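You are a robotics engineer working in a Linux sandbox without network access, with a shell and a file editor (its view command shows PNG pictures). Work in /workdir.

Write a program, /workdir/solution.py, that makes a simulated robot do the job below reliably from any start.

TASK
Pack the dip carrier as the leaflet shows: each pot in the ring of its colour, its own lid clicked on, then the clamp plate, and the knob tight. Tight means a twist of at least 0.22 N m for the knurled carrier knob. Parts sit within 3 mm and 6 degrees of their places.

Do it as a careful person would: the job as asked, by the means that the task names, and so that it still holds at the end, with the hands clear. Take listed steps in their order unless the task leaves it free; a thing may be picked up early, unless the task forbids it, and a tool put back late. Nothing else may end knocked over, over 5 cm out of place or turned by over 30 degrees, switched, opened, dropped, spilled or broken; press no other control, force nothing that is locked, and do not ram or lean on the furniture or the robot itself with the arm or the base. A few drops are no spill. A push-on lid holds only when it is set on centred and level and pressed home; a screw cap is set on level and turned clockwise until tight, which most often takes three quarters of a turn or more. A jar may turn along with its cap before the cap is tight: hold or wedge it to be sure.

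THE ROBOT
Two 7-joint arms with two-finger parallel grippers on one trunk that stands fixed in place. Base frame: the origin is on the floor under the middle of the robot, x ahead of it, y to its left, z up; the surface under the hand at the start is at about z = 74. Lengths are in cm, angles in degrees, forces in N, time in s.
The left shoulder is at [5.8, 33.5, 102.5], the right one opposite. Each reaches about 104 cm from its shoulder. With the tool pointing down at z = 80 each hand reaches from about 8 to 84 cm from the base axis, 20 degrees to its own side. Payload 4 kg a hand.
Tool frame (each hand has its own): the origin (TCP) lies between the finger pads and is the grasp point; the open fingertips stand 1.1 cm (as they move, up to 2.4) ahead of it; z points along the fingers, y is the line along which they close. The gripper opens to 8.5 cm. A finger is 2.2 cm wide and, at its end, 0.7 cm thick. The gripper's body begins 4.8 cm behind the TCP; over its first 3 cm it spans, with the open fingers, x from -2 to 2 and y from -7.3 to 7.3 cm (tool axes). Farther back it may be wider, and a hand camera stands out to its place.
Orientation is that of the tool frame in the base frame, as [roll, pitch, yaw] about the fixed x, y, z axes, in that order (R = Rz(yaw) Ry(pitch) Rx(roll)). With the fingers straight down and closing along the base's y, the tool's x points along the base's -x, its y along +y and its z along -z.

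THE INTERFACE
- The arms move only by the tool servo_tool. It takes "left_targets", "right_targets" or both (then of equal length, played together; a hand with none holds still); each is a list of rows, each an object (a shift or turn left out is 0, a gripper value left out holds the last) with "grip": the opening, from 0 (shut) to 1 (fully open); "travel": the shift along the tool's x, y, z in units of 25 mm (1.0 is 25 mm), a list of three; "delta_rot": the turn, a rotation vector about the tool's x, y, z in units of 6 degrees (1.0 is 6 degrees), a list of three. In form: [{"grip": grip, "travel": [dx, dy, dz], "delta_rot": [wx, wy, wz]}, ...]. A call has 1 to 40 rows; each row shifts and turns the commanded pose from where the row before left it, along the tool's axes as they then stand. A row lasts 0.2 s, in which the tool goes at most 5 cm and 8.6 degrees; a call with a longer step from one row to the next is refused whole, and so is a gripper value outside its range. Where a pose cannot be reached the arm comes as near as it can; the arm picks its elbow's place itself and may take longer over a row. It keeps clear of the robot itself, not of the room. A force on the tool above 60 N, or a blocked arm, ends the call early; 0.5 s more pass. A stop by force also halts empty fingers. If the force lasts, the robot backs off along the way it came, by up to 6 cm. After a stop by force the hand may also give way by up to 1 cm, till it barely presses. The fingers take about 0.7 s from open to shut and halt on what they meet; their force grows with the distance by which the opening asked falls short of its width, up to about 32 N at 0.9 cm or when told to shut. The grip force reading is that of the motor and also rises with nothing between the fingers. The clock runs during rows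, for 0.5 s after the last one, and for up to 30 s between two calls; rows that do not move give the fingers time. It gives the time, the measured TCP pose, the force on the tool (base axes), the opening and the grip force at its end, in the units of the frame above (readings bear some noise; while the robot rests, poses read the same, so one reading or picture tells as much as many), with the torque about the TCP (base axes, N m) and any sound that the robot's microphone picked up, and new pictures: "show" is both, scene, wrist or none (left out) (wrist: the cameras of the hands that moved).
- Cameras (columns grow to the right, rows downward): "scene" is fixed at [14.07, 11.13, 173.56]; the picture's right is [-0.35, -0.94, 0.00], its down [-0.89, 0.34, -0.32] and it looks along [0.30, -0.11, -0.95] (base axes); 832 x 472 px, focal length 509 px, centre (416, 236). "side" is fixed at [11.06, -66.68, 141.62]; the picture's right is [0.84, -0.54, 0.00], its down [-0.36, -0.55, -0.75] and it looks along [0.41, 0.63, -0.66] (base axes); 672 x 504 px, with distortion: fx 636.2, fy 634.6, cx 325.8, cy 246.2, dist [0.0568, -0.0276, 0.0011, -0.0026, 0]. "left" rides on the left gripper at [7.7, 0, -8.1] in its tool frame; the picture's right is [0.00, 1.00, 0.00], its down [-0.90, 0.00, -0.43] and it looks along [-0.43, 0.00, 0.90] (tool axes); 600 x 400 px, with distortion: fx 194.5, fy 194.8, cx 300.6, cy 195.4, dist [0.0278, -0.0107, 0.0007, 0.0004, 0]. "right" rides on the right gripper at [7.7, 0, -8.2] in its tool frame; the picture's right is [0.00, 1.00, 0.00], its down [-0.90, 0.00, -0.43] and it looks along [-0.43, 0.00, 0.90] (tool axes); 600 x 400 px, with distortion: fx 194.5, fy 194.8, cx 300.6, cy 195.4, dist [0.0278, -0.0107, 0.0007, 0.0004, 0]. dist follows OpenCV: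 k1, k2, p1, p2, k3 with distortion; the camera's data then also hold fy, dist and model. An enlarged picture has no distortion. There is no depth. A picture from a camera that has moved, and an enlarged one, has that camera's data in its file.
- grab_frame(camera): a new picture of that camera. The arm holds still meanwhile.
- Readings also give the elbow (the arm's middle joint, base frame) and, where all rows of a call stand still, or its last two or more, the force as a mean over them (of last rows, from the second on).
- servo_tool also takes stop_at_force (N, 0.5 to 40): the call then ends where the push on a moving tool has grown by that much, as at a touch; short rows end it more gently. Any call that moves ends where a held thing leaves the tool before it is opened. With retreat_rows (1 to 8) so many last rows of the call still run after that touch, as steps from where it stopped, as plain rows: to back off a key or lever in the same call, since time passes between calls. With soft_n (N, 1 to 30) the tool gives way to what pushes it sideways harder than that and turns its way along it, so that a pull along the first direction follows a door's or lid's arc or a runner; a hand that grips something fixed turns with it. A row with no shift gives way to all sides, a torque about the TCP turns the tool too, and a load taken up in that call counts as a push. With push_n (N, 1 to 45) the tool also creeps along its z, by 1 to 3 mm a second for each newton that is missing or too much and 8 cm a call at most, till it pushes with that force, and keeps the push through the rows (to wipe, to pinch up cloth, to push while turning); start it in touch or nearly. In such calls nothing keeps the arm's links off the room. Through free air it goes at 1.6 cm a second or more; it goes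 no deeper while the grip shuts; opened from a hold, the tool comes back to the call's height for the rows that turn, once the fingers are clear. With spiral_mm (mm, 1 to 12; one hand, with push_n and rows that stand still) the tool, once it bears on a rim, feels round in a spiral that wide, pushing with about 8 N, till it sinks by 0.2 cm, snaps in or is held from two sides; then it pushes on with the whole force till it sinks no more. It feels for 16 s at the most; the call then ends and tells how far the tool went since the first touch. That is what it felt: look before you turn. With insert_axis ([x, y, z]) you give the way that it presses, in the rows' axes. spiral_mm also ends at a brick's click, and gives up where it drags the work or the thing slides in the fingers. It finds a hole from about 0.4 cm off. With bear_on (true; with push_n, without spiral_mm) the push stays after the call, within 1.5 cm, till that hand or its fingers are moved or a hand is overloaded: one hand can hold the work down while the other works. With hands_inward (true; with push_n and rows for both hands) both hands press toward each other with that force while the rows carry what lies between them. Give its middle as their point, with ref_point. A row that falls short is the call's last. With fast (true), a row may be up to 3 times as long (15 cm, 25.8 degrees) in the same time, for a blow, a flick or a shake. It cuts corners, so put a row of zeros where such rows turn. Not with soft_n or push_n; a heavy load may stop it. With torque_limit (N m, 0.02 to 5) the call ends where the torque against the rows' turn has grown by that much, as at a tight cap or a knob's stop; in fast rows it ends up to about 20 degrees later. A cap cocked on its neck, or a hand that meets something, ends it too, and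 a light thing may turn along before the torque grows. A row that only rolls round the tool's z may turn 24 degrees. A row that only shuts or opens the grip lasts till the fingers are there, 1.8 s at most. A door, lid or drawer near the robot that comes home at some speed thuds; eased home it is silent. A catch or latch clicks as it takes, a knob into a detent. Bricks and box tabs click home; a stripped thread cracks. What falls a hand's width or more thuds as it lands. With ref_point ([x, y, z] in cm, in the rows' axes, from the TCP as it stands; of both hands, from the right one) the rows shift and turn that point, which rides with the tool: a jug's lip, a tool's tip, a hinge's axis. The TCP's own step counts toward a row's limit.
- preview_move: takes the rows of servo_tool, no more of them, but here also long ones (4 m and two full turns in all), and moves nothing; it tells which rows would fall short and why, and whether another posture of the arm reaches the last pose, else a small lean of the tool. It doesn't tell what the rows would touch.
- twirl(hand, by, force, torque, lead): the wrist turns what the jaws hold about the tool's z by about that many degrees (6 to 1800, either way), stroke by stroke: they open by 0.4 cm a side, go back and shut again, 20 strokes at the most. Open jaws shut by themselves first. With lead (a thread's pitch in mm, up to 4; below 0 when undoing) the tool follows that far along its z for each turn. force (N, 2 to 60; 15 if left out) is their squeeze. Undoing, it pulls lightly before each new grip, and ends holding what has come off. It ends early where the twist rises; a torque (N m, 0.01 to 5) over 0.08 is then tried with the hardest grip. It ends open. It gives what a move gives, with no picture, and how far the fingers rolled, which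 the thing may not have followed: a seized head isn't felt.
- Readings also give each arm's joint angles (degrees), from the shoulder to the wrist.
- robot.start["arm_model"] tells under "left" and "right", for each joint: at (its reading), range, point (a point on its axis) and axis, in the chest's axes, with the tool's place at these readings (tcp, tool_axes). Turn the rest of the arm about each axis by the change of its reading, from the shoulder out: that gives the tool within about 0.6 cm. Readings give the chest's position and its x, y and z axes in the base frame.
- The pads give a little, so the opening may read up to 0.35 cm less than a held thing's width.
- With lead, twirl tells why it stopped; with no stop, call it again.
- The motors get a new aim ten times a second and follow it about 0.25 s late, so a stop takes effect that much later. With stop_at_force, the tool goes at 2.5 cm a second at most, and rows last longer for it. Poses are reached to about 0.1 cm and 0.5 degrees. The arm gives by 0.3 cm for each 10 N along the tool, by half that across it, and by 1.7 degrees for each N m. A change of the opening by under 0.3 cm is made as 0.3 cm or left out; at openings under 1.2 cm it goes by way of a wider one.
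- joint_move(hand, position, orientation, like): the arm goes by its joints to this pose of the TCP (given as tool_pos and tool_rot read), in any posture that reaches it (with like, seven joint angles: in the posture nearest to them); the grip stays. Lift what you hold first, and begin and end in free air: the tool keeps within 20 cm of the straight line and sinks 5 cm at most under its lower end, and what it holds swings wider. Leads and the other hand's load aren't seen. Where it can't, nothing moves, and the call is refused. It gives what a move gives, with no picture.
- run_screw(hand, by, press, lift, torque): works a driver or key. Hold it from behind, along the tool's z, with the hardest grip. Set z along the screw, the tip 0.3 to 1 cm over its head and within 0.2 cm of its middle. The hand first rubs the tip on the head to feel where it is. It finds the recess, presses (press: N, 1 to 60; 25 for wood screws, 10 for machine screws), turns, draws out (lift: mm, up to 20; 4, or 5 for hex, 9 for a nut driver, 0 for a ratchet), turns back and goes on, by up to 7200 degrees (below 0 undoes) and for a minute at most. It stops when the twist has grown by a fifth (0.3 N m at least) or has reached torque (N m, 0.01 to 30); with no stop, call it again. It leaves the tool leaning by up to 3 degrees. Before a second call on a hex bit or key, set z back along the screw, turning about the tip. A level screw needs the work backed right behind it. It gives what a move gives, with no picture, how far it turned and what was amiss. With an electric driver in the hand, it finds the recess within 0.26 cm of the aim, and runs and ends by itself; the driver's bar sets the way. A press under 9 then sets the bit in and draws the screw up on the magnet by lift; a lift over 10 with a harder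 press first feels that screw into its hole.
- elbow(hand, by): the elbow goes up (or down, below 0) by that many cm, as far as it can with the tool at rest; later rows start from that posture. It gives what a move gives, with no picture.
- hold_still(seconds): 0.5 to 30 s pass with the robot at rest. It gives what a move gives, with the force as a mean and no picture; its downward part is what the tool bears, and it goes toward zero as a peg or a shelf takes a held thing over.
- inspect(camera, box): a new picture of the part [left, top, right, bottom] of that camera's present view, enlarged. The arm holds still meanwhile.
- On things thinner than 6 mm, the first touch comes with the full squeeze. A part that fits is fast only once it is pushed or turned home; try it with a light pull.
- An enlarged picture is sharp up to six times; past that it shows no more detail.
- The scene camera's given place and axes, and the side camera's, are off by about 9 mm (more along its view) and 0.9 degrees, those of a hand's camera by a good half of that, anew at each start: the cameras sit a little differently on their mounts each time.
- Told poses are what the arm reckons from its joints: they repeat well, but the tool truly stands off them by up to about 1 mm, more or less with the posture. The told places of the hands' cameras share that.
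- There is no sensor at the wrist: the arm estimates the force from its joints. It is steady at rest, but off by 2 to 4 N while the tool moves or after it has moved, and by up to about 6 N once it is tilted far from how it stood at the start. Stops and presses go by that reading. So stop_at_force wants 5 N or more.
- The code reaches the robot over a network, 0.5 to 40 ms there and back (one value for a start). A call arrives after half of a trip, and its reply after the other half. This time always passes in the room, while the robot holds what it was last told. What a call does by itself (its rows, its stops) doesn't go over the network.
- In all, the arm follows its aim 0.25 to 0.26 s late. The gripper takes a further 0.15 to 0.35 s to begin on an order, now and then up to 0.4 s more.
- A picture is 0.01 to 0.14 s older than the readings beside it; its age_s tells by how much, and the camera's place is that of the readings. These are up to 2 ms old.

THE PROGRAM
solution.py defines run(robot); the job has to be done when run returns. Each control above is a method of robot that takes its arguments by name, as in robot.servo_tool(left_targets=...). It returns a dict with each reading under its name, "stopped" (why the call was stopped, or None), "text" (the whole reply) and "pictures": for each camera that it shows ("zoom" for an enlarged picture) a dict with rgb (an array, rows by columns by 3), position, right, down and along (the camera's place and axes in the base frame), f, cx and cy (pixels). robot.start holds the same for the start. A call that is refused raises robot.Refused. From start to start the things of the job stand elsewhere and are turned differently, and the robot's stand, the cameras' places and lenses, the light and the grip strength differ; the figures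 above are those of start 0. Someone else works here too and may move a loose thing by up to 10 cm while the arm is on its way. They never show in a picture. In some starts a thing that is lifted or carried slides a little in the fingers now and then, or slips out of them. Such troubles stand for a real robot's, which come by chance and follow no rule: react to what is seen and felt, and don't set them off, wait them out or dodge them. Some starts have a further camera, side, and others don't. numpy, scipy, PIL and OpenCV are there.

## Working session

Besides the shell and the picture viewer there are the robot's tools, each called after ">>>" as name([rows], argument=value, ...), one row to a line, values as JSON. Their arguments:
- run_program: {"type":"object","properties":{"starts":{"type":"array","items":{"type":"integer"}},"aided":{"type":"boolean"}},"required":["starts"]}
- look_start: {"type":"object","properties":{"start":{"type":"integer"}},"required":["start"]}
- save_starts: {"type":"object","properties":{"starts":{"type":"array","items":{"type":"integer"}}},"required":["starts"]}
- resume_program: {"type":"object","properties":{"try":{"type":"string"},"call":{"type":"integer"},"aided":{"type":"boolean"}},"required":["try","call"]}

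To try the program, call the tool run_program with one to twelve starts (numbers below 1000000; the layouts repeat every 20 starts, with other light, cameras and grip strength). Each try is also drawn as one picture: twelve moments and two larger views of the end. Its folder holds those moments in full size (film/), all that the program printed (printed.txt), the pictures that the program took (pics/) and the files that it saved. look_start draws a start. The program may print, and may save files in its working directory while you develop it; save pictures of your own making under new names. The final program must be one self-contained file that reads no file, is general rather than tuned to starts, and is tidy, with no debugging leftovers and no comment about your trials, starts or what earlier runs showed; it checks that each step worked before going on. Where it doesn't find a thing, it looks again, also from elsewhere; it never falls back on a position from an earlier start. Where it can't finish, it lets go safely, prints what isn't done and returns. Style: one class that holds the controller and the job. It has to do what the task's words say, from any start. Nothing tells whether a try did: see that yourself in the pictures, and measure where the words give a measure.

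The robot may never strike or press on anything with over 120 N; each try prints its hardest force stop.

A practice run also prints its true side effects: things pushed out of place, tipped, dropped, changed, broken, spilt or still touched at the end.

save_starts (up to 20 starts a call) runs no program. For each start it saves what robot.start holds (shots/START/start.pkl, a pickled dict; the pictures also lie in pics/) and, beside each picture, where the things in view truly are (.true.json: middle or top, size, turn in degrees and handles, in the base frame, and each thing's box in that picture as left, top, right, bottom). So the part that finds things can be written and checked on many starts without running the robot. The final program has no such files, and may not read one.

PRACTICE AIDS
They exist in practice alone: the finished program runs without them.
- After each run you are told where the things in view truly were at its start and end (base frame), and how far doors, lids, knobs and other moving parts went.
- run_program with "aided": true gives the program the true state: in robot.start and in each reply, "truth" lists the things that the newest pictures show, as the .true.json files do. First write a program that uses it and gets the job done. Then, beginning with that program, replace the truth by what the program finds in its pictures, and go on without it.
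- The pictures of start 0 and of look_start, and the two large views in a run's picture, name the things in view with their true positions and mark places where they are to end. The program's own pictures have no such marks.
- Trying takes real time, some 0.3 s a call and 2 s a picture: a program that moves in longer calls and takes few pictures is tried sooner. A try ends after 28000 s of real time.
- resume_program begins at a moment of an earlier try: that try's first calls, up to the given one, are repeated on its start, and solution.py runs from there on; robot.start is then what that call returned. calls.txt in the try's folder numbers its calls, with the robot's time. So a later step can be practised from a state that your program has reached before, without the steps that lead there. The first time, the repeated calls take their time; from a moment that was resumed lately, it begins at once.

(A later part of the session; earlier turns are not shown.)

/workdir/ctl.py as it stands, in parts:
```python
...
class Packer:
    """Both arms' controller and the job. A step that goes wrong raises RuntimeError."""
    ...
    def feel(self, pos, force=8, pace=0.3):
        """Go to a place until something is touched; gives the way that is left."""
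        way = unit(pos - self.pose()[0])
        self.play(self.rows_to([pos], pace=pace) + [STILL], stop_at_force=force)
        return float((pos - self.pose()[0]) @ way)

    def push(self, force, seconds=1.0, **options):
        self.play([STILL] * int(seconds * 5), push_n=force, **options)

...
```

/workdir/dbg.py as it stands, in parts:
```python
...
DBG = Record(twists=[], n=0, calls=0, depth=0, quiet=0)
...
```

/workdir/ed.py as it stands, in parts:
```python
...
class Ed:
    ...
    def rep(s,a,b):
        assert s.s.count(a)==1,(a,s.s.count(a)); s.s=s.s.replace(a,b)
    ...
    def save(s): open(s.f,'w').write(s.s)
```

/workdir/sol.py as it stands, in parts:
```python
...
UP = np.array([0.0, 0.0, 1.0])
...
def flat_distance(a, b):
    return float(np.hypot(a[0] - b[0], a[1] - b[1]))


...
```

```bash
cd /workdir && cat mk.sh && cat dbg.py && wc -l vis.py ctl.py && grep -n "def " ctl.py
```

```text
#!/bin/sh
cat vis.py ctl.py > sol.py
if [ "$1" = final ]; then cp sol.py solution.py; else cat sol.py dbg.py $1 > solution.py; fi
python3 -m py_compile solution.py


# ================================================================ practice wrapper
import pickle, time, traceback
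np.set_printoptions(precision=2, suppress=True, linewidth=200)
LOG = open('log.txt', 'w', buffering=1)
def log(*a): print(*a, file=LOG)
def show(b): return 'None' if b is None else f'{b.colour or ""} {b.kind} {b.pos} t{tilt_of(b):.1f} s{b.score:.2f}'
DBG = Record(twists=[], n=0, calls=0, depth=0, quiet=0)
_fit = fit
def fit(body, views, *a, **k):
    r = _fit(body, views, *a, **k)
    if not DBG.quiet: log('      fit', show(r), 'd', r.pos - body.pos, 'pics', [v.n for v in views])
    return r
def _quiet(f):
    def g(*a, **k):
        DBG.quiet += 1
        try: r = f(*a, **k)
        finally: DBG.quiet -= 1
        if f.__name__ in ('spot_parts', 'spot_fallen'):
            for b in r[:12 if f.__name__ == 'spot_parts' else 0] + [b for i, b in enumerate(r) if f.__name__ == 'spot_fallen' and all(np.linalg.norm(middle_of(b) - middle_of(o)) > 1 for o in r[:i])]: log('      ' + f.__name__, show(b))
        if f.__name__ == 'calibrate' and r: log('      cal', r[0], r[1].pos)
        return r
    return g
spot_parts = _quiet(spot_parts); spot_fallen = _quiet(spot_fallen); calibrate = _quiet(calibrate)
class Spy:
    def __init__(s, robot): s.r = robot; s.start = robot.start; s.Refused = robot.Refused; s.p = None
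    def __getattr__(s, name):
        def f(**k):
            r = getattr(s.r, name)(**k); DBG.calls += 1
            if name == 'inspect': s.pic = r['pictures']['zoom']; return r
            h = s.p.hand; rows = k.get(h + '_targets', [])
            log(f'    #{DBG.calls} {name[:5]} {h[0]} n{len(rows)}', {a: b for a, b in k.items() if 'targets' not in a and a != 'hand'} or '', 'g%.2f' % rows[0]['grip'] if rows and 'grip' in rows[0] else '',
                't', r.get('time_s'), r.get(h + '_tool_pos'), r.get(h + '_tool_rot'), 'F', r.get(h + '_force'), 'Mz', r.get(h + '_moment', [0] * 3)[2], 'w', r.get(h + '_gripper_width'), 'J', np.round(r.get(h + '_joint angles', [0] * 7)).astype(int).tolist(),
                ('e', np.array(r[h + '_tool_pos']) - s.p.aims[h][0])[1] if h in s.p.aims else '', (r.get('stopped') or '')[:70], {a: b for a, b in r.items() if not a.startswith(('left', 'right', 'chest', 'stopped')) and a not in ('text', 'pictures', 'time_s', 'stopped', 'truth')} or '')
            return r
        return f
def _trace(name):
    f = getattr(Packer, name)
    def g(self, *a, **k):
        log(f'> {name}', *[x for x in a if isinstance(x, (str, tuple))], f'(after call {DBG.calls})')
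        if name == 'pack': pickle.dump({k: v for k, v in self.__dict__.items() if k not in ('robot', 'state', 'plan', 'set_on')}, open(f'state{DBG.calls}.pkl', 'wb'))
        try: return f(self, *a, **k)
        except RuntimeError as e:
            log(f'!! {name}: {e}'); raise
    setattr(Packer, name, g)
for _n in 'find_carrier survey pack carry sight click tighten on_seat put_back turn_over press_lids_again'.split():
    if hasattr(Packer, _n): _trace(_n)
_plan = Packer.plan
def plan(self, name):
    t = time.process_time(); r = _plan(self, name); part = self.loose[name]; pos, rot = tool_pose(part, r[1], r[2])
    log(f'  PLAN {show(part)} {r[0]} lean {np.degrees(np.arctan2(r[1].rot[0, 2], -r[1].rot[2, 2])):.0f} twist {(r[2] - yaw_at(r[0], part.pos, 0)) * SIDES[r[0]]:.0f} d {stretch(r[0], pos, rot):.1f} clear {clearance(pos, rot, GRIPS[part.kind][0] + SPARE, self.around(name)):.1f} cpu {time.process_time() - t:.1f}')
    return r
Packer.plan = plan
_stroke = Packer.stroke
def stroke(self, span, torque):
    r = _stroke(self, span, torque); log(f'  STROKE {span} {r[1]:.2f} {r[0]} {self.sounds}'); DBG.twists.append(('L' if span > 100 else '') + ('S' if r[0] else '') + '%d' % (100 * r[1])); return r
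Packer.stroke = stroke
_look = Packer.look
def look(self, target, radius):
    v = _look(self, target, radius); DBG.n += 1; v.n = DBG.n
    p = dict(self.robot.pic); p['rgb'] = cv2.imencode('.png', p['rgb'])[1]
    p.update(tool=self.pose(), hand=self.hand, width=self.width(), mount=self.mounts.get(self.hand, np.zeros(6)))
    pickle.dump(p, open(f'v{DBG.n:03d}.pkl', 'wb')); log(f'    look {DBG.n}', v.rgb.shape, 'grain %.3f' % v.grain)
    return v
Packer.look = look
def run(robot):
    spy = Spy(robot); p = Packer(spy); spy.p = p; t = time.time()
    try: MAIN(p)
    except Exception: traceback.print_exc(file=LOG); print(traceback.format_exc()[-600:])
    print('twists', *DBG.twists[:50], 'pops', p.sounds.count('pop'), p.sounds.count('snap'), 'calls', DBG.calls, 'pics', DBG.n, 'sim', p.state['time_s'], 'real %.0f' % (time.time() - t))
def MAIN(p): p.run()
def resume(p, path):
    p.__dict__.update(pickle.load(open('/workdir/runs/' + path, 'rb'))); p.__dict__.setdefault('aims', {})
  530 vis.py
  703 ctl.py
 1233 total
26:def attitude(yaw, axis=UP):
31:def yaw_at(hand, pos, twist):
37:def yaw_of(hand, pos, rot):
44:def stretch(hand, pos, rot):
49:def planned_hold(kind, lean):
59:def tool_pose(part, hold, yaw):
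65:def clearance(pos, rot, width, bodies):
75:def label(name):
82:    def __init__(self, robot):
96:    def call(self, control, **arguments):
104:    def reading(self, name):
107:    def width(self):
110:    def pose(self):
114:    def aim(self):
120:    def upright(self, pos, twist):
123:    def table(self):
126:    def play(self, rows, **options):
137:    def rows_to(self, places, end=None, pace=4.0):
156:    def move(self, pos, rot=None, via=(), pace=4.0, within=0.6):
171:    def feel(self, pos, force=8, pace=0.3):
177:    def push(self, force, seconds=1.0, **options):
180:    def grip(self, width):
183:    def rise(self, z):
190:    def travel(self, pos, rot, within=0.6):
198:    def park(self):
208:    def use(self, hand):
216:    def look(self, target, radius):
226:    def look_down(self, target, height, radius, twist=40, back=2.5):
232:    def find_carrier(self):
263:    def touch_post(self, carrier):
276:    def fixed(self):
279:    def around(self, name):
283:    def survey(self, centre, wanted):
301:    def note(self, bodies, views, weight=2):
315:    def search(self, names, first=()):
322:    def refit(self, name, views, reach):
337:    def cost(self, hand, name, pos, rot):
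350:    def best_yaw(self, hand, part, hold):
355:    def best_turn(self, hand, name, hold):
366:    def plan(self, name):
383:    def approach(self, name):
413:    def pick(self, name):
431:    def hold(self, part):
436:    def in_hand(self):
440:    def let_go(self):
448:    def seat(self, name):
454:    def carry(self, goal, end):
470:    def sight(self):
487:    def set_on(self, name):
505:    def lower(self, pos, rot, past, tries):
515:    def turn_over(self, name):
521:    def lay_down(self, pos, rot):
527:    def put_back(self):
534:    def on_seat(self, name, play):
556:    def press(self, top, force):
573:    def click(self, name):
582:    def stroke(self, span, torque):
600:    def tighten(self):
624:    def lids_fast(self):
628:    def press_lids_again(self):
638:    def get_ready(self):
648:    def next_part(self):
650:        def burden(name):
658:    def pack(self, name):
678:    def attempt(self, what, *actions):
689:    def run(self):
702:def run(robot):
```

```bash
cd /workdir && cat ctl.py
```

```text
# ---------------------------------------------------------------- arms and grippers

SIDES = {"right": -1, "left": 1}
SHOULDER, WRIST = np.array([5.8, 33.5, 102.5]), 31.0
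ELBOW_UP = [-15, 10, 0, 105, 0, 65, 118]
FULL_OPENING, SPARE, FINGER = 8.53, 1.2, 2.2
CAMERA = np.array([7.7, 0, -8.15])
CAMERA_AXES = np.array([[0, 1, 0], [-0.9, 0, -0.43], [-0.43, 0, 0.9]]).T
STILL = {"travel": [0, 0, 0]}
# For each kind: its width in the jaws, and how far under its top the fingertips take it.
GRIPS = {"pot": (4.7, 2.3), "lid": (5.5, 0.9), "plate": (2.6, 1.2), "knob": (3.4, 1.7)}
# For each kind: how far over its seat it first meets it, and how far over it it is let go.
ENTRIES = {"pot": (RING_HEIGHT, 0), "lid": (0.8, 0.1), "plate": (3.0, 0), "knob": (1.3, 0.75)}
KNOB_PITCH = 0.125
# A stroke's span and the torque (N m) that ends it; the twist that the tight knob bears at rest.
LONG_STROKE, SHORT_STROKE, TIGHT_TORQUE = (216, 0.32), (42, 0.27), 0.25
# The middles of the parts of the table that are searched, in turn.
AREAS = [(44, -27), (44, 27), (31, -25), (54, -30), (31, 25), (54, 30), (38, -48), (38, 48), (31, 0), (54, 0)]
# A part that leans by more than TOPPLED is first laid down anew, the tool leaning by TURN_LEAN.
TOPPLED, TURN_LEAN = 65, 62
ATTEMPTS = 8


def attitude(yaw, axis=UP):
    """The tool's axes when it points down along axis; at yaw 0 its camera is toward the robot."""
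    return swing(UP, axis) @ turn(UP * yaw) @ np.diag([-1.0, 1.0, -1.0])


def yaw_at(hand, pos, twist):
    """The yaw at a place with the wrist twisted so far; it can twist from 20 to 330 degrees."""
    side = SIDES[hand]
    return np.degrees(np.arctan2(pos[1] - SHOULDER[1] * side, pos[0] - SHOULDER[0])) + side * twist


def yaw_of(hand, pos, rot):
    """A tool pose's yaw, counted within the wrist's range."""
    x = swing(-rot[:, 2], UP) @ rot[:, 0]
    least = yaw_at(hand, pos, 165) - 180
    return least + (np.degrees(np.arctan2(-x[1], -x[0])) - least) % 360


def stretch(hand, pos, rot):
    """The distance from shoulder to wrist; the elbow allows 24.5 to 73 cm."""
    return np.linalg.norm(pos - WRIST * rot[:, 2] - SHOULDER * [1, SIDES[hand], 1])


def planned_hold(kind, lean):
    """A part's place in the tool's frame, its top leaning toward the camera; at 90 it is held from its side."""
    (width, depth), height = GRIPS[kind], height_of(kind)
    rot, tip = turn([0, 180 - lean, 0]), UP * tip_reach(width)
    if 45 < lean < 135:
        return make_body(kind, tip - UP + rot[:, 2] * height / 2, rot)
    depth -= FINGER / 2 * abs(rot[0, 2])
    return make_body(kind, tip + rot[:, 2] * (depth if lean < 90 else height - depth), rot)


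def tool_pose(part, hold, yaw):
    """The tool's pose in which a part held in that way lies where this one does."""
    rot = swing(attitude(yaw) @ hold.rot[:, 2], part.rot[:, 2]) @ attitude(yaw)
    return part.pos - rot @ hold.pos, rot


def clearance(pos, rot, width, bodies):
    """The least gap between the gripper and the bodies."""
    tip = tip_reach(width)
    sections = [(0, tip), (0.7, tip), (1.6, tip - 1), (1.9, tip - 2.5), (3.0, tip - 4.2), (3.3, -4.8), (0, -4.8)]
    points = [[x, side * (width / 2 + out), z] for out, z in sections for side in (-1, 1) for x in (-1.2, 0, 1.2)]
    points += [CAMERA + [x, y, 2.5] for x in (-2.5, 2.5) for y in (-3, 0, 3)]
    points += [[-x, y, -z] for x, z in [(2, 4.8), (4, 8), (4.5, 11), (5, 14)] for y in (-3, 0, 3)]
    return gap(pos + np.array(points) @ rot.T, [body for body in bodies if flat_distance(body.pos, pos) < 20])


def label(name):
    return " ".join(word for word in name[::-1] if word)


class Packer:
    """Both arms' controller and the job. A step that goes wrong raises RuntimeError."""

    def __init__(self, robot):
        self.robot = robot
        self.state = dict(robot.start)
        self.sounds = ""
        self.hand = "right"
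        self.aims, self.mounts, self.tints = {}, {}, {}
        self.carrier, self.rings = None, None
        self.loose, self.packed, self.clicked = {}, [], []
        self.held, self.taken_at = None, []
        self.shunned, self.blocked = [], []
        self.setbacks = dict.fromkeys(STEPS, 0)

    # ------------------------------------------------------------ moving

    def call(self, control, **arguments):
        reply = getattr(self.robot, control)(**arguments)
        self.state.update(reply)
        self.sounds += str(reply.get("heard") or "")
        if reply.get("stopped") or control == "joint_move" or "push_n" in arguments:
            self.aims.pop(self.hand, None)
        return reply

    def reading(self, name):
        return self.state[f"{self.hand}_{name}"]

    def width(self):
        return self.reading("gripper_width")

    def pose(self):
        rot = Rotation.from_euler("xyz", self.reading("tool_rot"), degrees=True).as_matrix()
        return np.array(self.reading("tool_pos"), float), rot

    def aim(self):
        """The pose that the arm was last sent to if it got there, else the pose it has."""
        pos, rot = self.pose()
        aim = self.aims.get(self.hand)
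        return aim if aim and np.linalg.norm(aim[0] - pos) < 0.2 and np.abs(aim[1] - rot).max() < 0.015 else (pos, rot)

    def upright(self, pos, twist):
        return attitude(yaw_at(self.hand, pos, twist))

    def table(self):
        return self.carrier.pos[2] - BASE_HEIGHT if self.carrier else TABLE_Z

    def play(self, rows, **options):
        """Run the rows; gives why they were stopped, if they were."""
        for first in range(0, len(rows), 40):
            targets = {self.hand + "_targets": rows[first:first + 40]}
            stopped = self.call("servo_tool", **targets, **options).get("stopped")
            if stopped and self.held and "left the tool" in stopped:
                raise RuntimeError("it slipped out of the fingers")
            if stopped:
                return stopped
        return None

    def rows_to(self, places, end=None, pace=4.0):
        """Rows that lead through the places, while the tool turns evenly to the axes end."""
        pos, rot = self.aim()
        end = rot if end is None else end
        yaws = (yaw_of(self.hand, pos, rot), yaw_of(self.hand, places[-1], end))
        axes = (-rot[:, 2], -end[:, 2])
        places = np.vstack([pos, places])
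        way = np.cumsum(np.r_[0, np.linalg.norm(np.diff(places, axis=0), axis=1) + 1e-6])
        count = int(max(way[-1] / pace, (abs(yaws[1] - yaws[0]) + 1.5 * angle(*axes)) / 7.5)) + 1
        rows = []
        for s in np.arange(1, count + 1) / count:
            to_pos = np.array([np.interp(s * way[-1], way, column) for column in places.T])
            to_rot = attitude((1 - s) * yaws[0] + s * yaws[1], unit((1 - s) * axes[0] + s * axes[1]))
            rows.append({"travel": (rot.T @ (to_pos - pos) / 2.5).tolist(),
                         "delta_rot": (Rotation.from_matrix(rot.T @ to_rot).as_rotvec(degrees=True) / 6).tolist()})
            pos, rot = to_pos, to_rot
        self.aims[self.hand] = (pos, rot)
        return rows

    def move(self, pos, rot=None, via=(), pace=4.0, within=0.6):
        """Go to a pose through free air, correcting until the tool is within that distance."""
        rot = self.aim()[1] if rot is None else rot
        for places in ([*via, pos], [pos], [pos], [pos]):
            stopped = self.play(self.rows_to(places, rot, pace) + [STILL] * 2)
            if stopped:
                raise RuntimeError(stopped)
            reached, axes = self.pose()
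            miss = np.linalg.norm(reached - pos) + 3 * Rotation.from_matrix(axes.T @ rot).magnitude()
            if miss < within:
                return
            self.aims.pop(self.hand)
        if miss > 0.8:
            raise RuntimeError("the arm can't reach its place")

    def feel(self, pos, force=8, pace=0.3):
        """Go to a place until something is touched; gives the way that is left."""
        way = unit(pos - self.pose()[0])
        self.play(self.rows_to([pos], pace=pace) + [STILL], stop_at_force=force)
        return float((pos - self.pose()[0]) @ way)

    def push(self, force, seconds=1.0, **options):
        self.play([STILL] * int(seconds * 5), push_n=force, **options)

    def grip(self, width):
        self.play([{"grip": float(np.clip(width / FULL_OPENING, 0, 1))}])

    def rise(self, z):
        """Draw the tool back along itself, then up to that height."""
        pos, rot = self.pose()
        if pos[2] < z - 0.6:
            clear = pos - rot[:, 2] * min((z - pos[2]) / -rot[2, 2], 5)
            self.move(np.r_[clear[:2], z], via=[clear], pace=2.0, within=2)

    def travel(self, pos, rot, within=0.6):
        """Take the empty hand to a pose, over all that stands on the table."""
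        cruise = self.table() + 14
        self.rise(cruise)
        if pos[2] < cruise - 1:
            self.move(np.r_[pos[:2], cruise], rot, within=2)
        self.move(pos, rot, within=within)

    def park(self):
        """Take the hand out to its side, and its elbow up if the arm is wound round."""
        place = np.array([38, 42 * SIDES[self.hand], self.table() + 26])
        rot = self.upright(place, 60)
        if np.linalg.norm(self.pose()[0] - place) > 2:
            self.travel(place, rot, within=8)
        if np.abs(np.subtract(self.reading("joint angles"), ELBOW_UP)).max() > 100:
            self.call("joint_move", hand=self.hand, position=place.tolist(), like=ELBOW_UP,
                      orientation=Rotation.from_matrix(rot).as_euler("xyz", degrees=True).tolist())

    def use(self, hand):
        """Make this the working hand, with the other out of its way."""
        self.hand = "left" if hand == "right" else "right"
        self.park()
        self.hand = hand

    # ------------------------------------------------------------ looking

    def look(self, target, radius):
        """An enlarged picture of a ball about the target."""
        pos, rot = self.pose()
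        local = (target - pos - rot @ CAMERA) @ rot @ CAMERA_AXES
        middle = np.array([300, 195]) + 194.5 * local[:2] / local[2]
        half = min(194.5 * radius * np.linalg.norm(local) / local[2] ** 2, 199) * np.array([1.5, 1])
        corner = np.clip(middle - half, 0, [600, 400] - 2 * half)
        reply = self.call("inspect", camera=self.hand, box=[int(v) for v in np.r_[corner, corner + 2 * half]])
        return make_view(reply["pictures"]["zoom"], self.mounts.get(self.hand, np.zeros(6)), (pos, rot), self.width())

    def look_down(self, target, height, radius, twist=40, back=2.5):
        """Look at the target from that height, the tool drawn back from over it."""
        rot = self.upright(target, twist)
        self.travel(target + UP * height - rot[:, 0] * back, rot, within=8)
        return self.look(target, radius)

    def find_carrier(self):
        """Find the carrier and its rings' colours anew; what lies on it has gone along with it."""
        z = self.table() + BASE_HEIGHT
        riders = [part for part in self.loose.values() if flat_distance(part.pos, self.carrier.pos) < BASE_RADIUS]
        kinds = sorted({name[0] for name in self.packed} | {part.kind for part in riders})
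        self.rise(z + 12)
        self.grip(FULL_OPENING)
        for x, y, twist in [(47, 0, 40), (42, 8, 80), (52, -8, 120), (54, 10, 40), (38, -10, 80)]:
            seen = spot_carrier(self.look_down(np.array([x, y, z]), 24, 24, twist), z, kinds)
            if seen.score < 0.35:
                continue
            seen = make_body("carrier", np.r_[seen.pos[:2], z], swing(seen.rot[:, 2], UP) @ seen.rot)
            views = [self.look_down(seen.pos, height, 11.5, twist, back)
                     for twist, height, back in [(25, 13, 1.5), (70, 20, -3), (115, 13.5, 2), (190, 13, 1.5)]]
            if self.hand not in self.mounts:
                result = calibrate(seen, views)
                result = result and calibrate(self.touch_post(result[1]), views)
                if not result:
                    continue
                self.mounts[self.hand], seen = result
                views = [remount(view, result[0]) for view in views]
            seen = fit(seen, views, (1, 1, 0, 0, 0, 3), 0.5, load_of(seen, kinds))
            if seen.score > 0.4:
                for part in riders:
                    part.pos = part.pos + seen.pos - self.carrier.pos
                self.carrier = seen
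                self.rings, tints = ring_tints(seen, views)
                self.tints.setdefault(self.hand, tints)
                return
        raise RuntimeError("the carrier wasn't found")

    def touch_post(self, carrier):
        """The carrier at its true height, felt with the fingertips on the top of its post."""
        offset = UP * (POST_HEIGHT + tip_reach(0))
        self.grip(0)
        self.move(carrier.pos + offset + UP * 2, self.upright(carrier.pos, 115), within=0.2)
        if self.feel(carrier.pos + offset - UP * 1.5, force=6, pace=0.2) < 0.2:
            raise RuntimeError("the carrier's post wasn't felt")
        self.push(6)
        z = (self.pose()[0] - offset)[2]
        self.rise(z + 13)
        self.grip(FULL_OPENING)
        return moved(carrier, np.r_[carrier.pos[:2], z])

    def fixed(self):
        return [self.carrier] + [self.seat(name) for name in self.packed]

    def around(self, name):
        """All that stands on the table, but for that part."""
        return self.fixed() + [body for other, body in self.loose.items() if other != name]

    def survey(self, centre, wanted):
        """Look over the table round the centre and note its parts; after a setback the wanted one may lie anyhow."""
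        self.use("left" if centre[1] > 0 else "right")
        self.rise(self.table() + 14)
        self.grip(FULL_OPENING)
        spots = [[np.clip(centre[0] + x, 24, 56), centre[1] + y * SIDES[self.hand], self.table() + 2]
                 for x, y in [(8, -7), (-8, -7), (-8, 7), (8, 7)]]
        views = [self.look_down(np.array(spot), 21, 21, twist) for spot, twist in zip(spots, (30, 45, 30, 45))]
        kinds = sorted({name[0] for name in STEPS if name not in self.packed})
        self.note(spot_parts(views, centre, self.table(), kinds, self.fixed()), views)
        if self.setbacks[wanted] and not (wanted in self.loose and self.loose[wanted].score > 0.6):
            others = self.around(wanted)
            fallen = (body for body in spot_fallen(views, centre, self.table(), wanted[0], others)
                      if colour_misses(body, views, self.tints[self.hand], others).get(wanted[1], 1) < 0.15)
            if body := next(fallen, None):
                body.colour, body.misses = wanted[1], {wanted[1]: 0.0}
                self.loose[wanted] = body

    def note(self, bodies, views, weight=2):
        """Add newly seen parts to those known, and share out the names among them by kind and colour."""
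        known = [part for part in self.loose.values() if all(flat_distance(part.pos, b.pos) > 2 for b in bodies)]
        parts, names = known + bodies, [name for name in STEPS if name not in self.packed]
< truncated lines 305-392 >
...self.plan(name)
            self.use(hand)
            pos, rot = tool_pose(part, hold, yaw)
            self.shunned.append((hand, pos, rot))
            self.travel(pos - rot[:, 2] * 11 - rot[:, 0], rot, within=2)
            self.grip(width + SPARE)
            views = [self.look(part.pos, 10)]
            seen = self.refit(name, views, 0.9)
            if seen and angle(seen.rot[:, 2], part.rot[:, 2]) < 20:
                pos, rot = tool_pose(seen, hold, yaw)
                self.move(pos - rot[:, 2] * 6.5, rot)
                if self.feel(pos - rot[:, 2] * (depth + 1.1), force=10, pace=0.5) > 0.8:
                    raise RuntimeError("the fingers didn't get down to it")
                self.play([STILL])
                views.append(self.look(seen.pos - seen.rot[:, 2], 7 if part.kind == "plate" else 4.5))
                seen = self.refit(name, views, 0.4)
                if seen and angle(seen.rot[:, 2], part.rot[:, 2]) < 25:
                    return seen, tool_pose(seen, hold, yaw)
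            last = [part.pos]
        raise RuntimeError("it wasn't seen well enough to take it")

    def pick(self, name):
        """Take a part; where a finger lands on something beside it, try again from other sides."""
        for _ in range(4):
            part, (pos, rot) = self.approach(name)
            width, depth = GRIPS[part.kind]
            self.move(pos - rot[:, 2] * (depth + 0.5), rot, pace=1.0, within=0.2)
            self.shunned.pop()
            free = self.reading("force")[2]
            if self.feel(pos, force=7) < 0.3:
                self.grip(0)
                if abs(self.width() - width) < 0.4 and self.reading("force")[2] - free < 9:
                    self.taken_at.append(self.pose())
                    self.hold(part)
                    return
                self.grip(width + SPARE)
            self.blocked.append((pos, rot[:, 1]))
        raise RuntimeError("the fingers didn't get hold of it")

    def hold(self, part):
        """Note where the part is in the tool's frame."""
        pos, rot = self.pose()
        self.held = moved(part, rot.T @ (part.pos - pos), rot.T @ part.rot)

    def in_hand(self):
        pos, rot = self.pose()
        return moved(self.held, pos + rot @ self.held.pos, rot @ self.held.rot)

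    def let_go(self):
        part = self.in_hand()
        self.loose[part.kind, part.colour] = part
        self.held = None
        self.grip(GRIPS[part.kind][0] + SPARE)

    # ------------------------------------------------------------ setting down

    def seat(self, name):
        """A part as it is to sit on the carrier."""
        kind, colour = name
        ring = RINGS[self.rings[COLOURS.index(colour)]] if colour else np.zeros(3)
        return make_body(kind, self.carrier.pos + self.carrier.rot @ ring + UP * SEATS[kind], colour=colour)

    def carry(self, goal, end):
        """Lift the held part and carry it till the TCP is over the goal: above the pots, round the post."""
        (pos, rot), centre = self.pose(), self.carrier.pos
        a, b = (complex(*(p - centre)[:2]) for p in (pos, goal))
        s = np.linspace(0, 1, 25)
        way = a + s * (b - a)
        inner, outer = np.minimum([abs(b), abs(a)], BASE_RADIUS)
        round_post = self.held.colour and min(inner, outer) > RING_CIRCLE - 2
        if round_post and np.abs(way).min() < min(inner, outer) - 0.3:
            way = np.r_[a, (outer + s * (inner - outer)) * np.exp(1j * (np.angle(a) + s * np.angle(b / a))), b]
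        hang = min(z_range(moved(self.held, r @ self.held.pos, r @ self.held.rot))[0] for r in (rot, end))
        height = (SEATS["lid"] if round_post else POST_HEIGHT) + 1.4 - hang
        way = centre + np.column_stack(np.broadcast_arrays(way.real, way.imag, height))
        self.move(np.r_[pos[:2], max(way[0, 2], pos[2])], pace=1.0)
        self.move(way[-1], end, via=way[1:-1], pace=2.0)

    def sight(self):
        """Measure the held part and the carrier in one picture."""
        part = self.in_hand()
        view = self.look((part.pos + self.carrier.pos + UP * 2) / 2, 11)
        seen = fit(part, [view], (0.4, 0.06, 0.5, 1.5, 8, 0), 0.8, frame=self.pose()[1])
        if seen.score < 0.45:
            raise RuntimeError("it wasn't seen in the fingers")
        rot = self.pose()[1]
        self.hold(moved(seen, rot=swing(seen.rot[:, 2], -rot[:, 2]) @ seen.rot)
                  if angle(seen.rot[:, 2], -rot[:, 2]) < 1.5 else seen)
        mark, *cover = self.fixed()[-1:] if part.kind == "knob" else self.fixed()
        found = fit(mark, [view], (0.5, 0.5, 0, 0, 0, 2 if mark is self.carrier else 0), 0.5, [seen] + cover)
        if found.score < 0.45:
            raise RuntimeError("the carrier isn't where it was")
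        self.carrier = moved(self.carrier, self.carrier.pos + found.pos - mark.pos,
                             found.rot @ mark.rot.T @ self.carrier.rot)

    def set_on(self, name):
        """Carry the held part to its seat, lower it into place and let go; if it sticks, measure it anew."""
        kind = name[0]
        entry, rest = ENTRIES[kind]
        yaw = self.best_yaw(self.hand, self.seat(name), self.held)[1]
        pos, rot = tool_pose(self.seat(name), self.held, yaw)
        self.shunned.append((self.hand, pos, rot))
        for tries in (4, 16):
            self.carry(pos - attitude(yaw)[:, 0] * (6.0 if kind == "plate" else 0), rot)
            self.sight()
            pos, rot = tool_pose(self.seat(name), self.held, yaw)
            self.move(pos + UP * (entry + 0.5), rot, via=[np.r_[pos[:2], self.pose()[0][2]]], pace=1.0, within=0.12)
            self.sounds = ""
            if self.lower(pos + UP * rest, rot, -0.12 if kind == "lid" else 0.25, tries):
                self.let_go()
                return
        raise RuntimeError("it didn't go into its place")

    def lower(self, pos, rot, past, tries):
        """Feel down to a place, aiming that far past it; where the part stands on an edge, try a little beside."""
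        place = pos
        for count in range(tries):
            if self.feel(place - UP * past, force=7, pace=0.15) - past < 0.3:
                return True
            place = pos + turn(UP * 137.5 * count) @ [0.055 * np.sqrt(count), 0, 0]
            self.move(np.r_[place[:2], self.pose()[0][2] + 0.4], rot, within=0.07)
        return False

    def turn_over(self, name):
        """Lay a part down with the tool leaning: from its side it comes upright, from its top on its side."""
        pos, rot = self.best_turn(self.hand, name, self.held)[1:]
        self.shunned.append((self.hand, pos, rot))
        self.lay_down(pos, rot)

    def lay_down(self, pos, rot):
        self.carry(pos, rot)
        self.move(pos + UP * 1.2, pace=1.0)
        self.feel(pos - UP, force=6, pace=0.2)
        self.let_go()

    def put_back(self):
        """Set what the fingers still hold down where it was taken, and let go."""
        if self.held and abs(self.width() - GRIPS[self.held.kind][0]) < 0.5:
            self.lay_down(*self.taken_at[-1])
        elif self.held:
            self.let_go()

    def on_seat(self, name, play):
        """Look whether a part lies level on its seat, and at most that much too high."""
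        seat = self.seat(name)
        if name not in self.loose or flat_distance(self.loose[name].pos, seat.pos) > 1:
            return False
        radius = 7 if seat.kind == "plate" else 5.5
        cover = [body for body in self.around(name) if body.pos[2] > seat.pos[2] - 0.2]
        self.rise(seat.pos[2] + 8)
        for twist in (None, 60, 150, 240):
            if twist is None and np.linalg.norm(self.pose()[0] - seat.pos) > 10:
                continue
            view = self.look_down(seat.pos - UP, 10, radius, twist, 0) if twist else self.look(seat.pos - UP, radius)
            seen = fit(moved(seat, seat.pos + UP * (play - 0.3)), [view], (0.5, 0.5, 0.5, 5, 5, 0), 0.6, cover)
            if seen.score > 0.45:
                self.loose[name] = seen
                centred = flat_distance(seen.pos, seat.pos) < (0.9 if seat.kind == "knob" else 0.3)
                if centred and -0.4 < seen.pos[2] - seat.pos[2] < play and tilt_of(seen) < 4:
                    return True
        return False

    # ------------------------------------------------------------ fastening

    def press(self, top, force):
        """Press on a spot with the shut fingertips; gives how much higher it was than thought."""
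        pos = top + UP * tip_reach(0)
        if stretch(self.hand, pos, attitude(0)) > 70:
            self.use("left" if self.hand == "right" else "right")
        if flat_distance(self.pose()[0], pos) > 3:
            self.travel(pos + UP * 6, self.upright(pos, 90))
        here, rot = self.aim()
        self.move(pos + UP * 1.5, swing(-rot[:, 2], UP) @ rot, via=[np.r_[here[:2], pos[2] + 1.5]], pace=1.5)
        self.grip(0)
        self.feel(pos - UP * 0.3, force=6, pace=0.2)
        self.push(force, 2.0)
        high = self.pose()[0][2] - pos[2]
        self.rise(pos[2] + 4)
        self.grip(FULL_OPENING)
        return high

    def click(self, name):
        """Press a lid home, until it is heard to snap."""
        for force in (30, 42):
            high = self.press(self.seat(name).pos, force)
            if "snap" in self.sounds and high < 0.35:
                self.clicked.append(name)
                return
        raise RuntimeError("it didn't click on")

    def stroke(self, span, torque):
        """Turn the knob clockwise and let go; gives whether the torque stopped it, and the twist it then bore.

        The torque reading shifts as the arm moves, so the twist is its drop as the jaws open.
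        """
        width = GRIPS["knob"][0]
        pos = self.seat(("knob", None)).pos + UP * (tip_reach(width) - GRIPS["knob"][1])
        middle = yaw_at(self.hand, pos, 175)
        self.move(pos + UP * KNOB_PITCH * span / 360, attitude(middle + span / 2), pace=1.0, within=0.25)
        self.grip(0)
        if abs(self.width() - width) > 0.4:
            raise RuntimeError("the fingers didn't get hold of it")
        stopped = self.play(self.rows_to([pos], attitude(middle - span / 2 + 12)), torque_limit=torque)
        self.play(self.rows_to([pos], turn(UP * -12) @ self.aim()[1]) + [STILL] * 2)
        held = self.reading("moment")[2]
        self.grip(width + SPARE)
        return bool(stopped), held - self.reading("moment")[2]

    def tighten(self):
        """Run the knob down in long strokes; once it resists, short ones have to find it firm again and again.

        A lid that pops under the plate may slacken it, so more strokes follow then.
        """
        top = self.seat(("knob", None)).pos
        if self.pose()[0][2] > top[2] + 4:
            self.travel(top + UP * 5, self.upright(top, 175))
            self.grip(GRIPS["knob"][0] + SPARE)
        self.sounds = ""
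        twists, free, quiet = [], 0, 0
        for _ in range(60):
            pops = self.sounds.count("pop")
            stopped, twist = self.stroke(*(SHORT_STROKE if twists else LONG_STROKE))
            quiet = quiet + 1 if self.sounds.count("pop") == pops else 0
            free = 0 if stopped or twist > TIGHT_TORQUE else free + 1
            if free > 1:
                twists = []
            elif not free:
                twists.append(twist)
                if len(twists) >= (5 if quiet >= 3 else 9) and max(twists[1:]) > TIGHT_TORQUE:
                    return
        raise RuntimeError("it didn't get tight")

    def lids_fast(self):
        """A lid may pop under the plate as that is screwed down; it then snaps shut again."""
        return self.sounds.count("pop") <= self.sounds.count("snap")

    def press_lids_again(self):
        for colour in COLOURS:
            if not self.lids_fast():
                top = self.seat(("lid", colour)).pos
                self.press(top + 0.6 * unit((top - self.carrier.pos) * [1, 1, 0]), 30)
        if not self.lids_fast():
            raise RuntimeError("a lid has come loose under the plate")

    # ------------------------------------------------------------ the job

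    def get_ready(self):
        """Measure each hand's camera on the carrier, and look for all parts."""
        for self.hand in SIDES:
            self.park()
        for hand in SIDES:
            if hand not in self.tints:
                self.use(hand)
                self.find_carrier()
        self.search(STEPS)

    def next_part(self):
        """The nearest part of the leaflet's present step; one that keeps failing waits till there is more room."""
        def burden(name):
            distance = flat_distance(self.loose[name].pos, self.carrier.pos) if name in self.loose else 100
            return distance + 15 * max(self.setbacks[name] - 1, 0) * (distance > BASE_RADIUS)

        left = [name for name in STEPS if name not in self.packed]
        return min((name for name in left if name[0] == left[0][0] and self.setbacks[name] < ATTEMPTS),
                   key=burden, default=None)

    def pack(self, name):
        """One attempt at a step; a part that an earlier one left on its seat isn't taken up again."""
        kind = name[0]
        if (kind == "lid" and name not in self.clicked) or not self.on_seat(name, ENTRIES[kind][1] + 0.3):
            self.pick(name)
            if angle(self.held.rot[:, 2], -UP) > 45:
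                self.turn_over(name)
                raise RuntimeError("it had toppled and was turned")
            self.set_on(name)
            if kind == "lid":
                self.click(name)
        if kind == "knob":
            self.tighten()
            self.press_lids_again()
        if not self.on_seat(name, 0.3):
            raise RuntimeError("it doesn't sit in its place")
        self.packed.append(name)
        del self.loose[name]
        self.shunned, self.blocked = [], []

    def attempt(self, what, *actions):
        """Do the actions in turn; gives whether all of them worked."""
        try:
            for action in actions:
                action()
        except (RuntimeError, ValueError, self.robot.Refused) as trouble:
            print(f"{what}: {trouble}")
            self.aims.clear()
            return False
        return True

    def run(self):
        ready = worked = any(self.attempt("looking", self.get_ready) for _ in range(ATTEMPTS))
        while ready and (name := self.next_part()):
            recovery = [] if worked else [self.put_back, self.find_carrier]
            worked = self.attempt(label(name), *recovery, lambda: self.pack(name))
            self.setbacks[name] += not worked
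        self.attempt("letting go", self.put_back)
        for self.hand in (self.hand, *SIDES):
            self.attempt("parking", self.park)
        left = [label(name) for name in STEPS if name not in self.packed]
        print("not done: " + ", ".join(left) if left else "the carrier is packed")


def run(robot):
    Packer(robot).run()
```

```bash
cd /workdir && cp ctl.py ctl_v5.py && sed -n 303,395p ctl.py && cat ed.py && cat k19.py && ls runs | tail -30
```

```text
        known = [part for part in self.loose.values() if all(flat_distance(part.pos, b.pos) > 2 for b in bodies)]
        parts, names = known + bodies, [name for name in STEPS if name not in self.packed]
        for body in bodies:
            misses = colour_misses(body, views, self.tints[self.hand], [part for part in parts if part is not body])
            body.misses = {colour: weight * miss for colour, miss in misses.items()}
        trusts = [np.clip(part.score, 0.3, 0.55) for part in known] + [body.score for body in bodies]
        gains = np.array([[max(trust - part.misses.get(colour, 1), 0) * (part.kind == kind)
                           for part, trust in zip(parts, trusts)] for kind, colour in names])
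        self.loose = {names[i]: parts[j] for i, j in zip(*linear_sum_assignment(-gains)) if gains[i, j] > 0}
        for name, part in self.loose.items():
            part.colour = name[1]

    def search(self, names, first=()):
        """Survey more and more of the table, until these parts are known."""
        for centre in [*first, *AREAS]:
            missing = [name for name in names if name not in self.loose]
            if missing:
                self.survey(centre, missing[0])

    def refit(self, name, views, reach):
        """A loose part as these views show it; None if the last of them doesn't, or shows another."""
        part, others = self.loose.pop(name), self.around(name)
        seen = fit(part, views, (1, 1, 0.4, 5, 5, 0), reach, others, np.eye(3) if tilt_of(part) < 45 else part.rot)
        if self.setbacks[name]:
            seen = either_way_up(seen, views, others)
        if support(seen, views[-1:], others) < 0.43:
            return None
        if tilt_of(seen) < 3.5:
            seen = fit(moved(seen, rot=np.eye(3)), views, (1, 1, 0.4, 0, 0, 0), 0.15, others)
        self.note([seen], views, weight=6)
        return seen if self.loose.get(name) is seen else None

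    # ------------------------------------------------------------ picking up

    def cost(self, hand, name, pos, rot):
        """How ill a tool pose suits: by the arm's reach, the room about it, and what was tried there in vain."""
        camera, wrist, reach = pos + rot @ CAMERA, pos - WRIST * rot[:, 2], stretch(hand, pos, rot)
        twist = SIDES[hand] * (yaw_of(hand, pos, rot) - yaw_at(hand, pos, 0))
        return (8 * max(1.3 - clearance(pos, rot, GRIPS[name[0]][0] + SPARE, self.around(name)), 0)
                + abs(twist - 80) / 100 + 0.5 * max(30 - twist, twist - 300, 0)
                + 8 * abs(rot[2, 1]) + 0.5 * max(pos[2] + 6 - camera[2], 0)
                + sum(0.5 * max(20 - x, x - self.carrier.pos[0] - 17, 0) for x in (camera[0], wrist[0]))
                + 0.5 * max(28 - reach, reach - 68, 0) + 8 * max(26 - reach, reach - 70.5, 0)
                + sum(4 for h, p, r in self.shunned
                      if h == hand and flat_distance(p, pos) < 2 and np.abs(r - rot).max() < 0.35)
                + sum(5 * (line @ rot[:, 1]) ** 4 for p, line in self.blocked if flat_distance(p, pos) < 2))

    def best_yaw(self, hand, part, hold):
        """The cost and yaw of the best tool pose at a part."""
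        yaws = [yaw_at(hand, part.pos, twist) for twist in range(30, 301, 6)]
        return min((self.cost(hand, (part.kind, part.colour), *tool_pose(part, hold, yaw)), yaw) for yaw in yaws)

    def best_turn(self, hand, name, hold):
        """The cost and tool pose for laying a toppled part down anew, where some part was taken away."""
        options = []
        for spot, _ in self.taken_at or [(self.loose[name].pos, None)]:
            room = min(flat_distance(spot, body.pos) - footprint(body) for body in self.around(name))
            for twist in range(75, 286, 15):
                rot = attitude(yaw_at(hand, spot, twist)) @ turn([0, TURN_LEAN, 0])
                pos = resting(name[0], spot, rot @ hold.rot, self.table() + BOARD).pos - rot @ hold.pos
                options.append((self.cost(hand, name, pos, rot) + 4 * max(4.5 - room, 0), pos, rot))
        return min(options, key=lambda option: option[0])

    def plan(self, name):
        """The hand, hold and yaw that suit both where the part lies and where it goes next."""
        part, best = self.loose[name], (np.inf,)
        tilt = tilt_of(part)
        leans = range(-28, 29, 4) if tilt < TOPPLED else range(62, 91, 7) if tilt < 125 else [90 + TURN_LEAN]
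        options = [(bool(lean) + abs(lean) / (4 * GRIPS[part.kind][1]) + 0.3 * max(-SIDES[hand] * part.pos[1], 0),
                    hand, lean) for hand in SIDES for lean in leans]
        for extra, hand, lean in sorted(options):
            if extra < best[0]:
                hold = planned_hold(part.kind, lean)
                cost, yaw = self.best_yaw(hand, part, hold)
                if extra + cost < best[0]:
                    then = (self.best_yaw(hand, self.seat(name), hold) if tilt < TOPPLED
                            else self.best_turn(hand, name, hold))
                    best = min(best, (extra + cost + then[0], hand, hold, yaw), key=lambda option: option[0])
        return best[1:]

    def approach(self, name):
        """Bring the open fingers just over a part; gives it as seen from there, and the pose to take it in."""
        last = []
        for _ in range(4):
            self.search([name], last)
            if name not in self.loose:
                raise RuntimeError("it wasn't found")
            part = self.loose[name]
            width, depth = GRIPS[part.kind]
            hand, hold, yaw = self.plan(name)
            self.use(hand)
            pos, rot = tool_pose(part, hold, yaw)
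            self.shunned.append((hand, pos, rot))
import re
class Ed:
    def __init__(s,f): s.f='/workdir/'+f; s.s=open(s.f).read()
    def rep(s,a,b):
        assert s.s.count(a)==1,(a,s.s.count(a)); s.s=s.s.replace(a,b)
    def method(s,name,new):
        m=re.search(r'    def %s\(self.*?(?=\n    def |\n    # ---|\n\ndef )'%name,s.s,re.S)
        s.s=s.s[:m.start()]+(new.strip('\n')+'\n' if new else '')+s.s[m.end()+(0 if new else 1):]
    def save(s): open(s.f,'w').write(s.s)
def MAIN(p):
    R=p.robot.r
    p.hand='right'
    print(R.start['text'][-300:], p.pose()[0],p.reading('force'))
    def rep(a):
        T={t['name']:t for t in R.grab_frame(camera=p.hand)['truth']}
        t=min((t for n,t in T.items() if n.endswith('dip lid')),key=lambda t:flat_distance(t['centre'],p.pose()[0]))
        print(a,t['name'],t['centre'],t['tilt'],t['foot_top_z'],p.sounds,p.pose()[0][2],p.reading('force')); p.sounds=''
        return t
    p.push(30,2.0); rep(30)
027_start70008
027_start70010
027_start70011
027_start70014
027_start70017
027_start70019
028_start70006
029_start302
030_start217
031_start302
032_start302
033_start203
033_start206
033_start217
034_start217
035_start217
036_start217
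037_start302
038_start217
039_start217
040_start217
041_start217
042_start302
043_start217
044_start217
045_start302
046_start70006
047_start302
048_start302
049_start302
```

```bash
cd /workdir && python3 - <<'E'
from ed import Ed
e=Ed('ctl.py')
e.rep('''        """Press on a spot with the shut fingertips; gives how much higher it was than thought."""
''','''        """Press on a spot with the shut fingertips; gives how much higher it was than thought.

        The push begins just over the spot and doesn't let up, so that a lid goes right home as it snaps.
        """
''')
e.rep('''        self.feel(pos - UP * 0.3, force=6, pace=0.2)
        self.push(force, 2.0)
''','''        self.feel(pos + UP * 0.4, force=6)
        self.push(force, 2.4)
''')
e.save()
E
cat > k20.py <<'E'
_press = Packer.press
def press(self, top, force):
    n = DBG.calls; before = self.sounds
    high = _press(self, top, force)
    T = self.robot.r.grab_frame(camera=self.hand).get('truth', [])
    L = [t for t in T if t['name'].endswith('dip lid')]
    if L:
        t = min(L, key=lambda t: flat_distance(t['centre'], top))
        print('press', n, 'high %.2f' % high, t['name'][:6], t['centre'], t['tilt'], t.get('foot_top_z'), repr(before), repr(self.sounds[len(before):]))
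    return high
Packer.press = press
E
./mk.sh k20.py && grep -n "" runs/026_start302/calls.txt | sed -n 165,180p | cut -c1-200
```

```text
165:165 275.9 s servo_tool
166:166 278.2 s servo_tool
167:167 278.3 s inspect
168:168 279.7 s servo_tool
169:169 280.8 s servo_tool
170:170 283.2 s servo_tool
171:171 284.1 s servo_tool
172:172 285.4 s servo_tool
173:173 287.0 s servo_tool
174:174 289.4 s servo_tool
175:175 292.0 s servo_tool
176:176 293.3 s servo_tool
177:177 294.8 s servo_tool
178:178 296.2 s servo_tool
179:179 296.2 s inspect
180:180 299.5 s servo_tool
```

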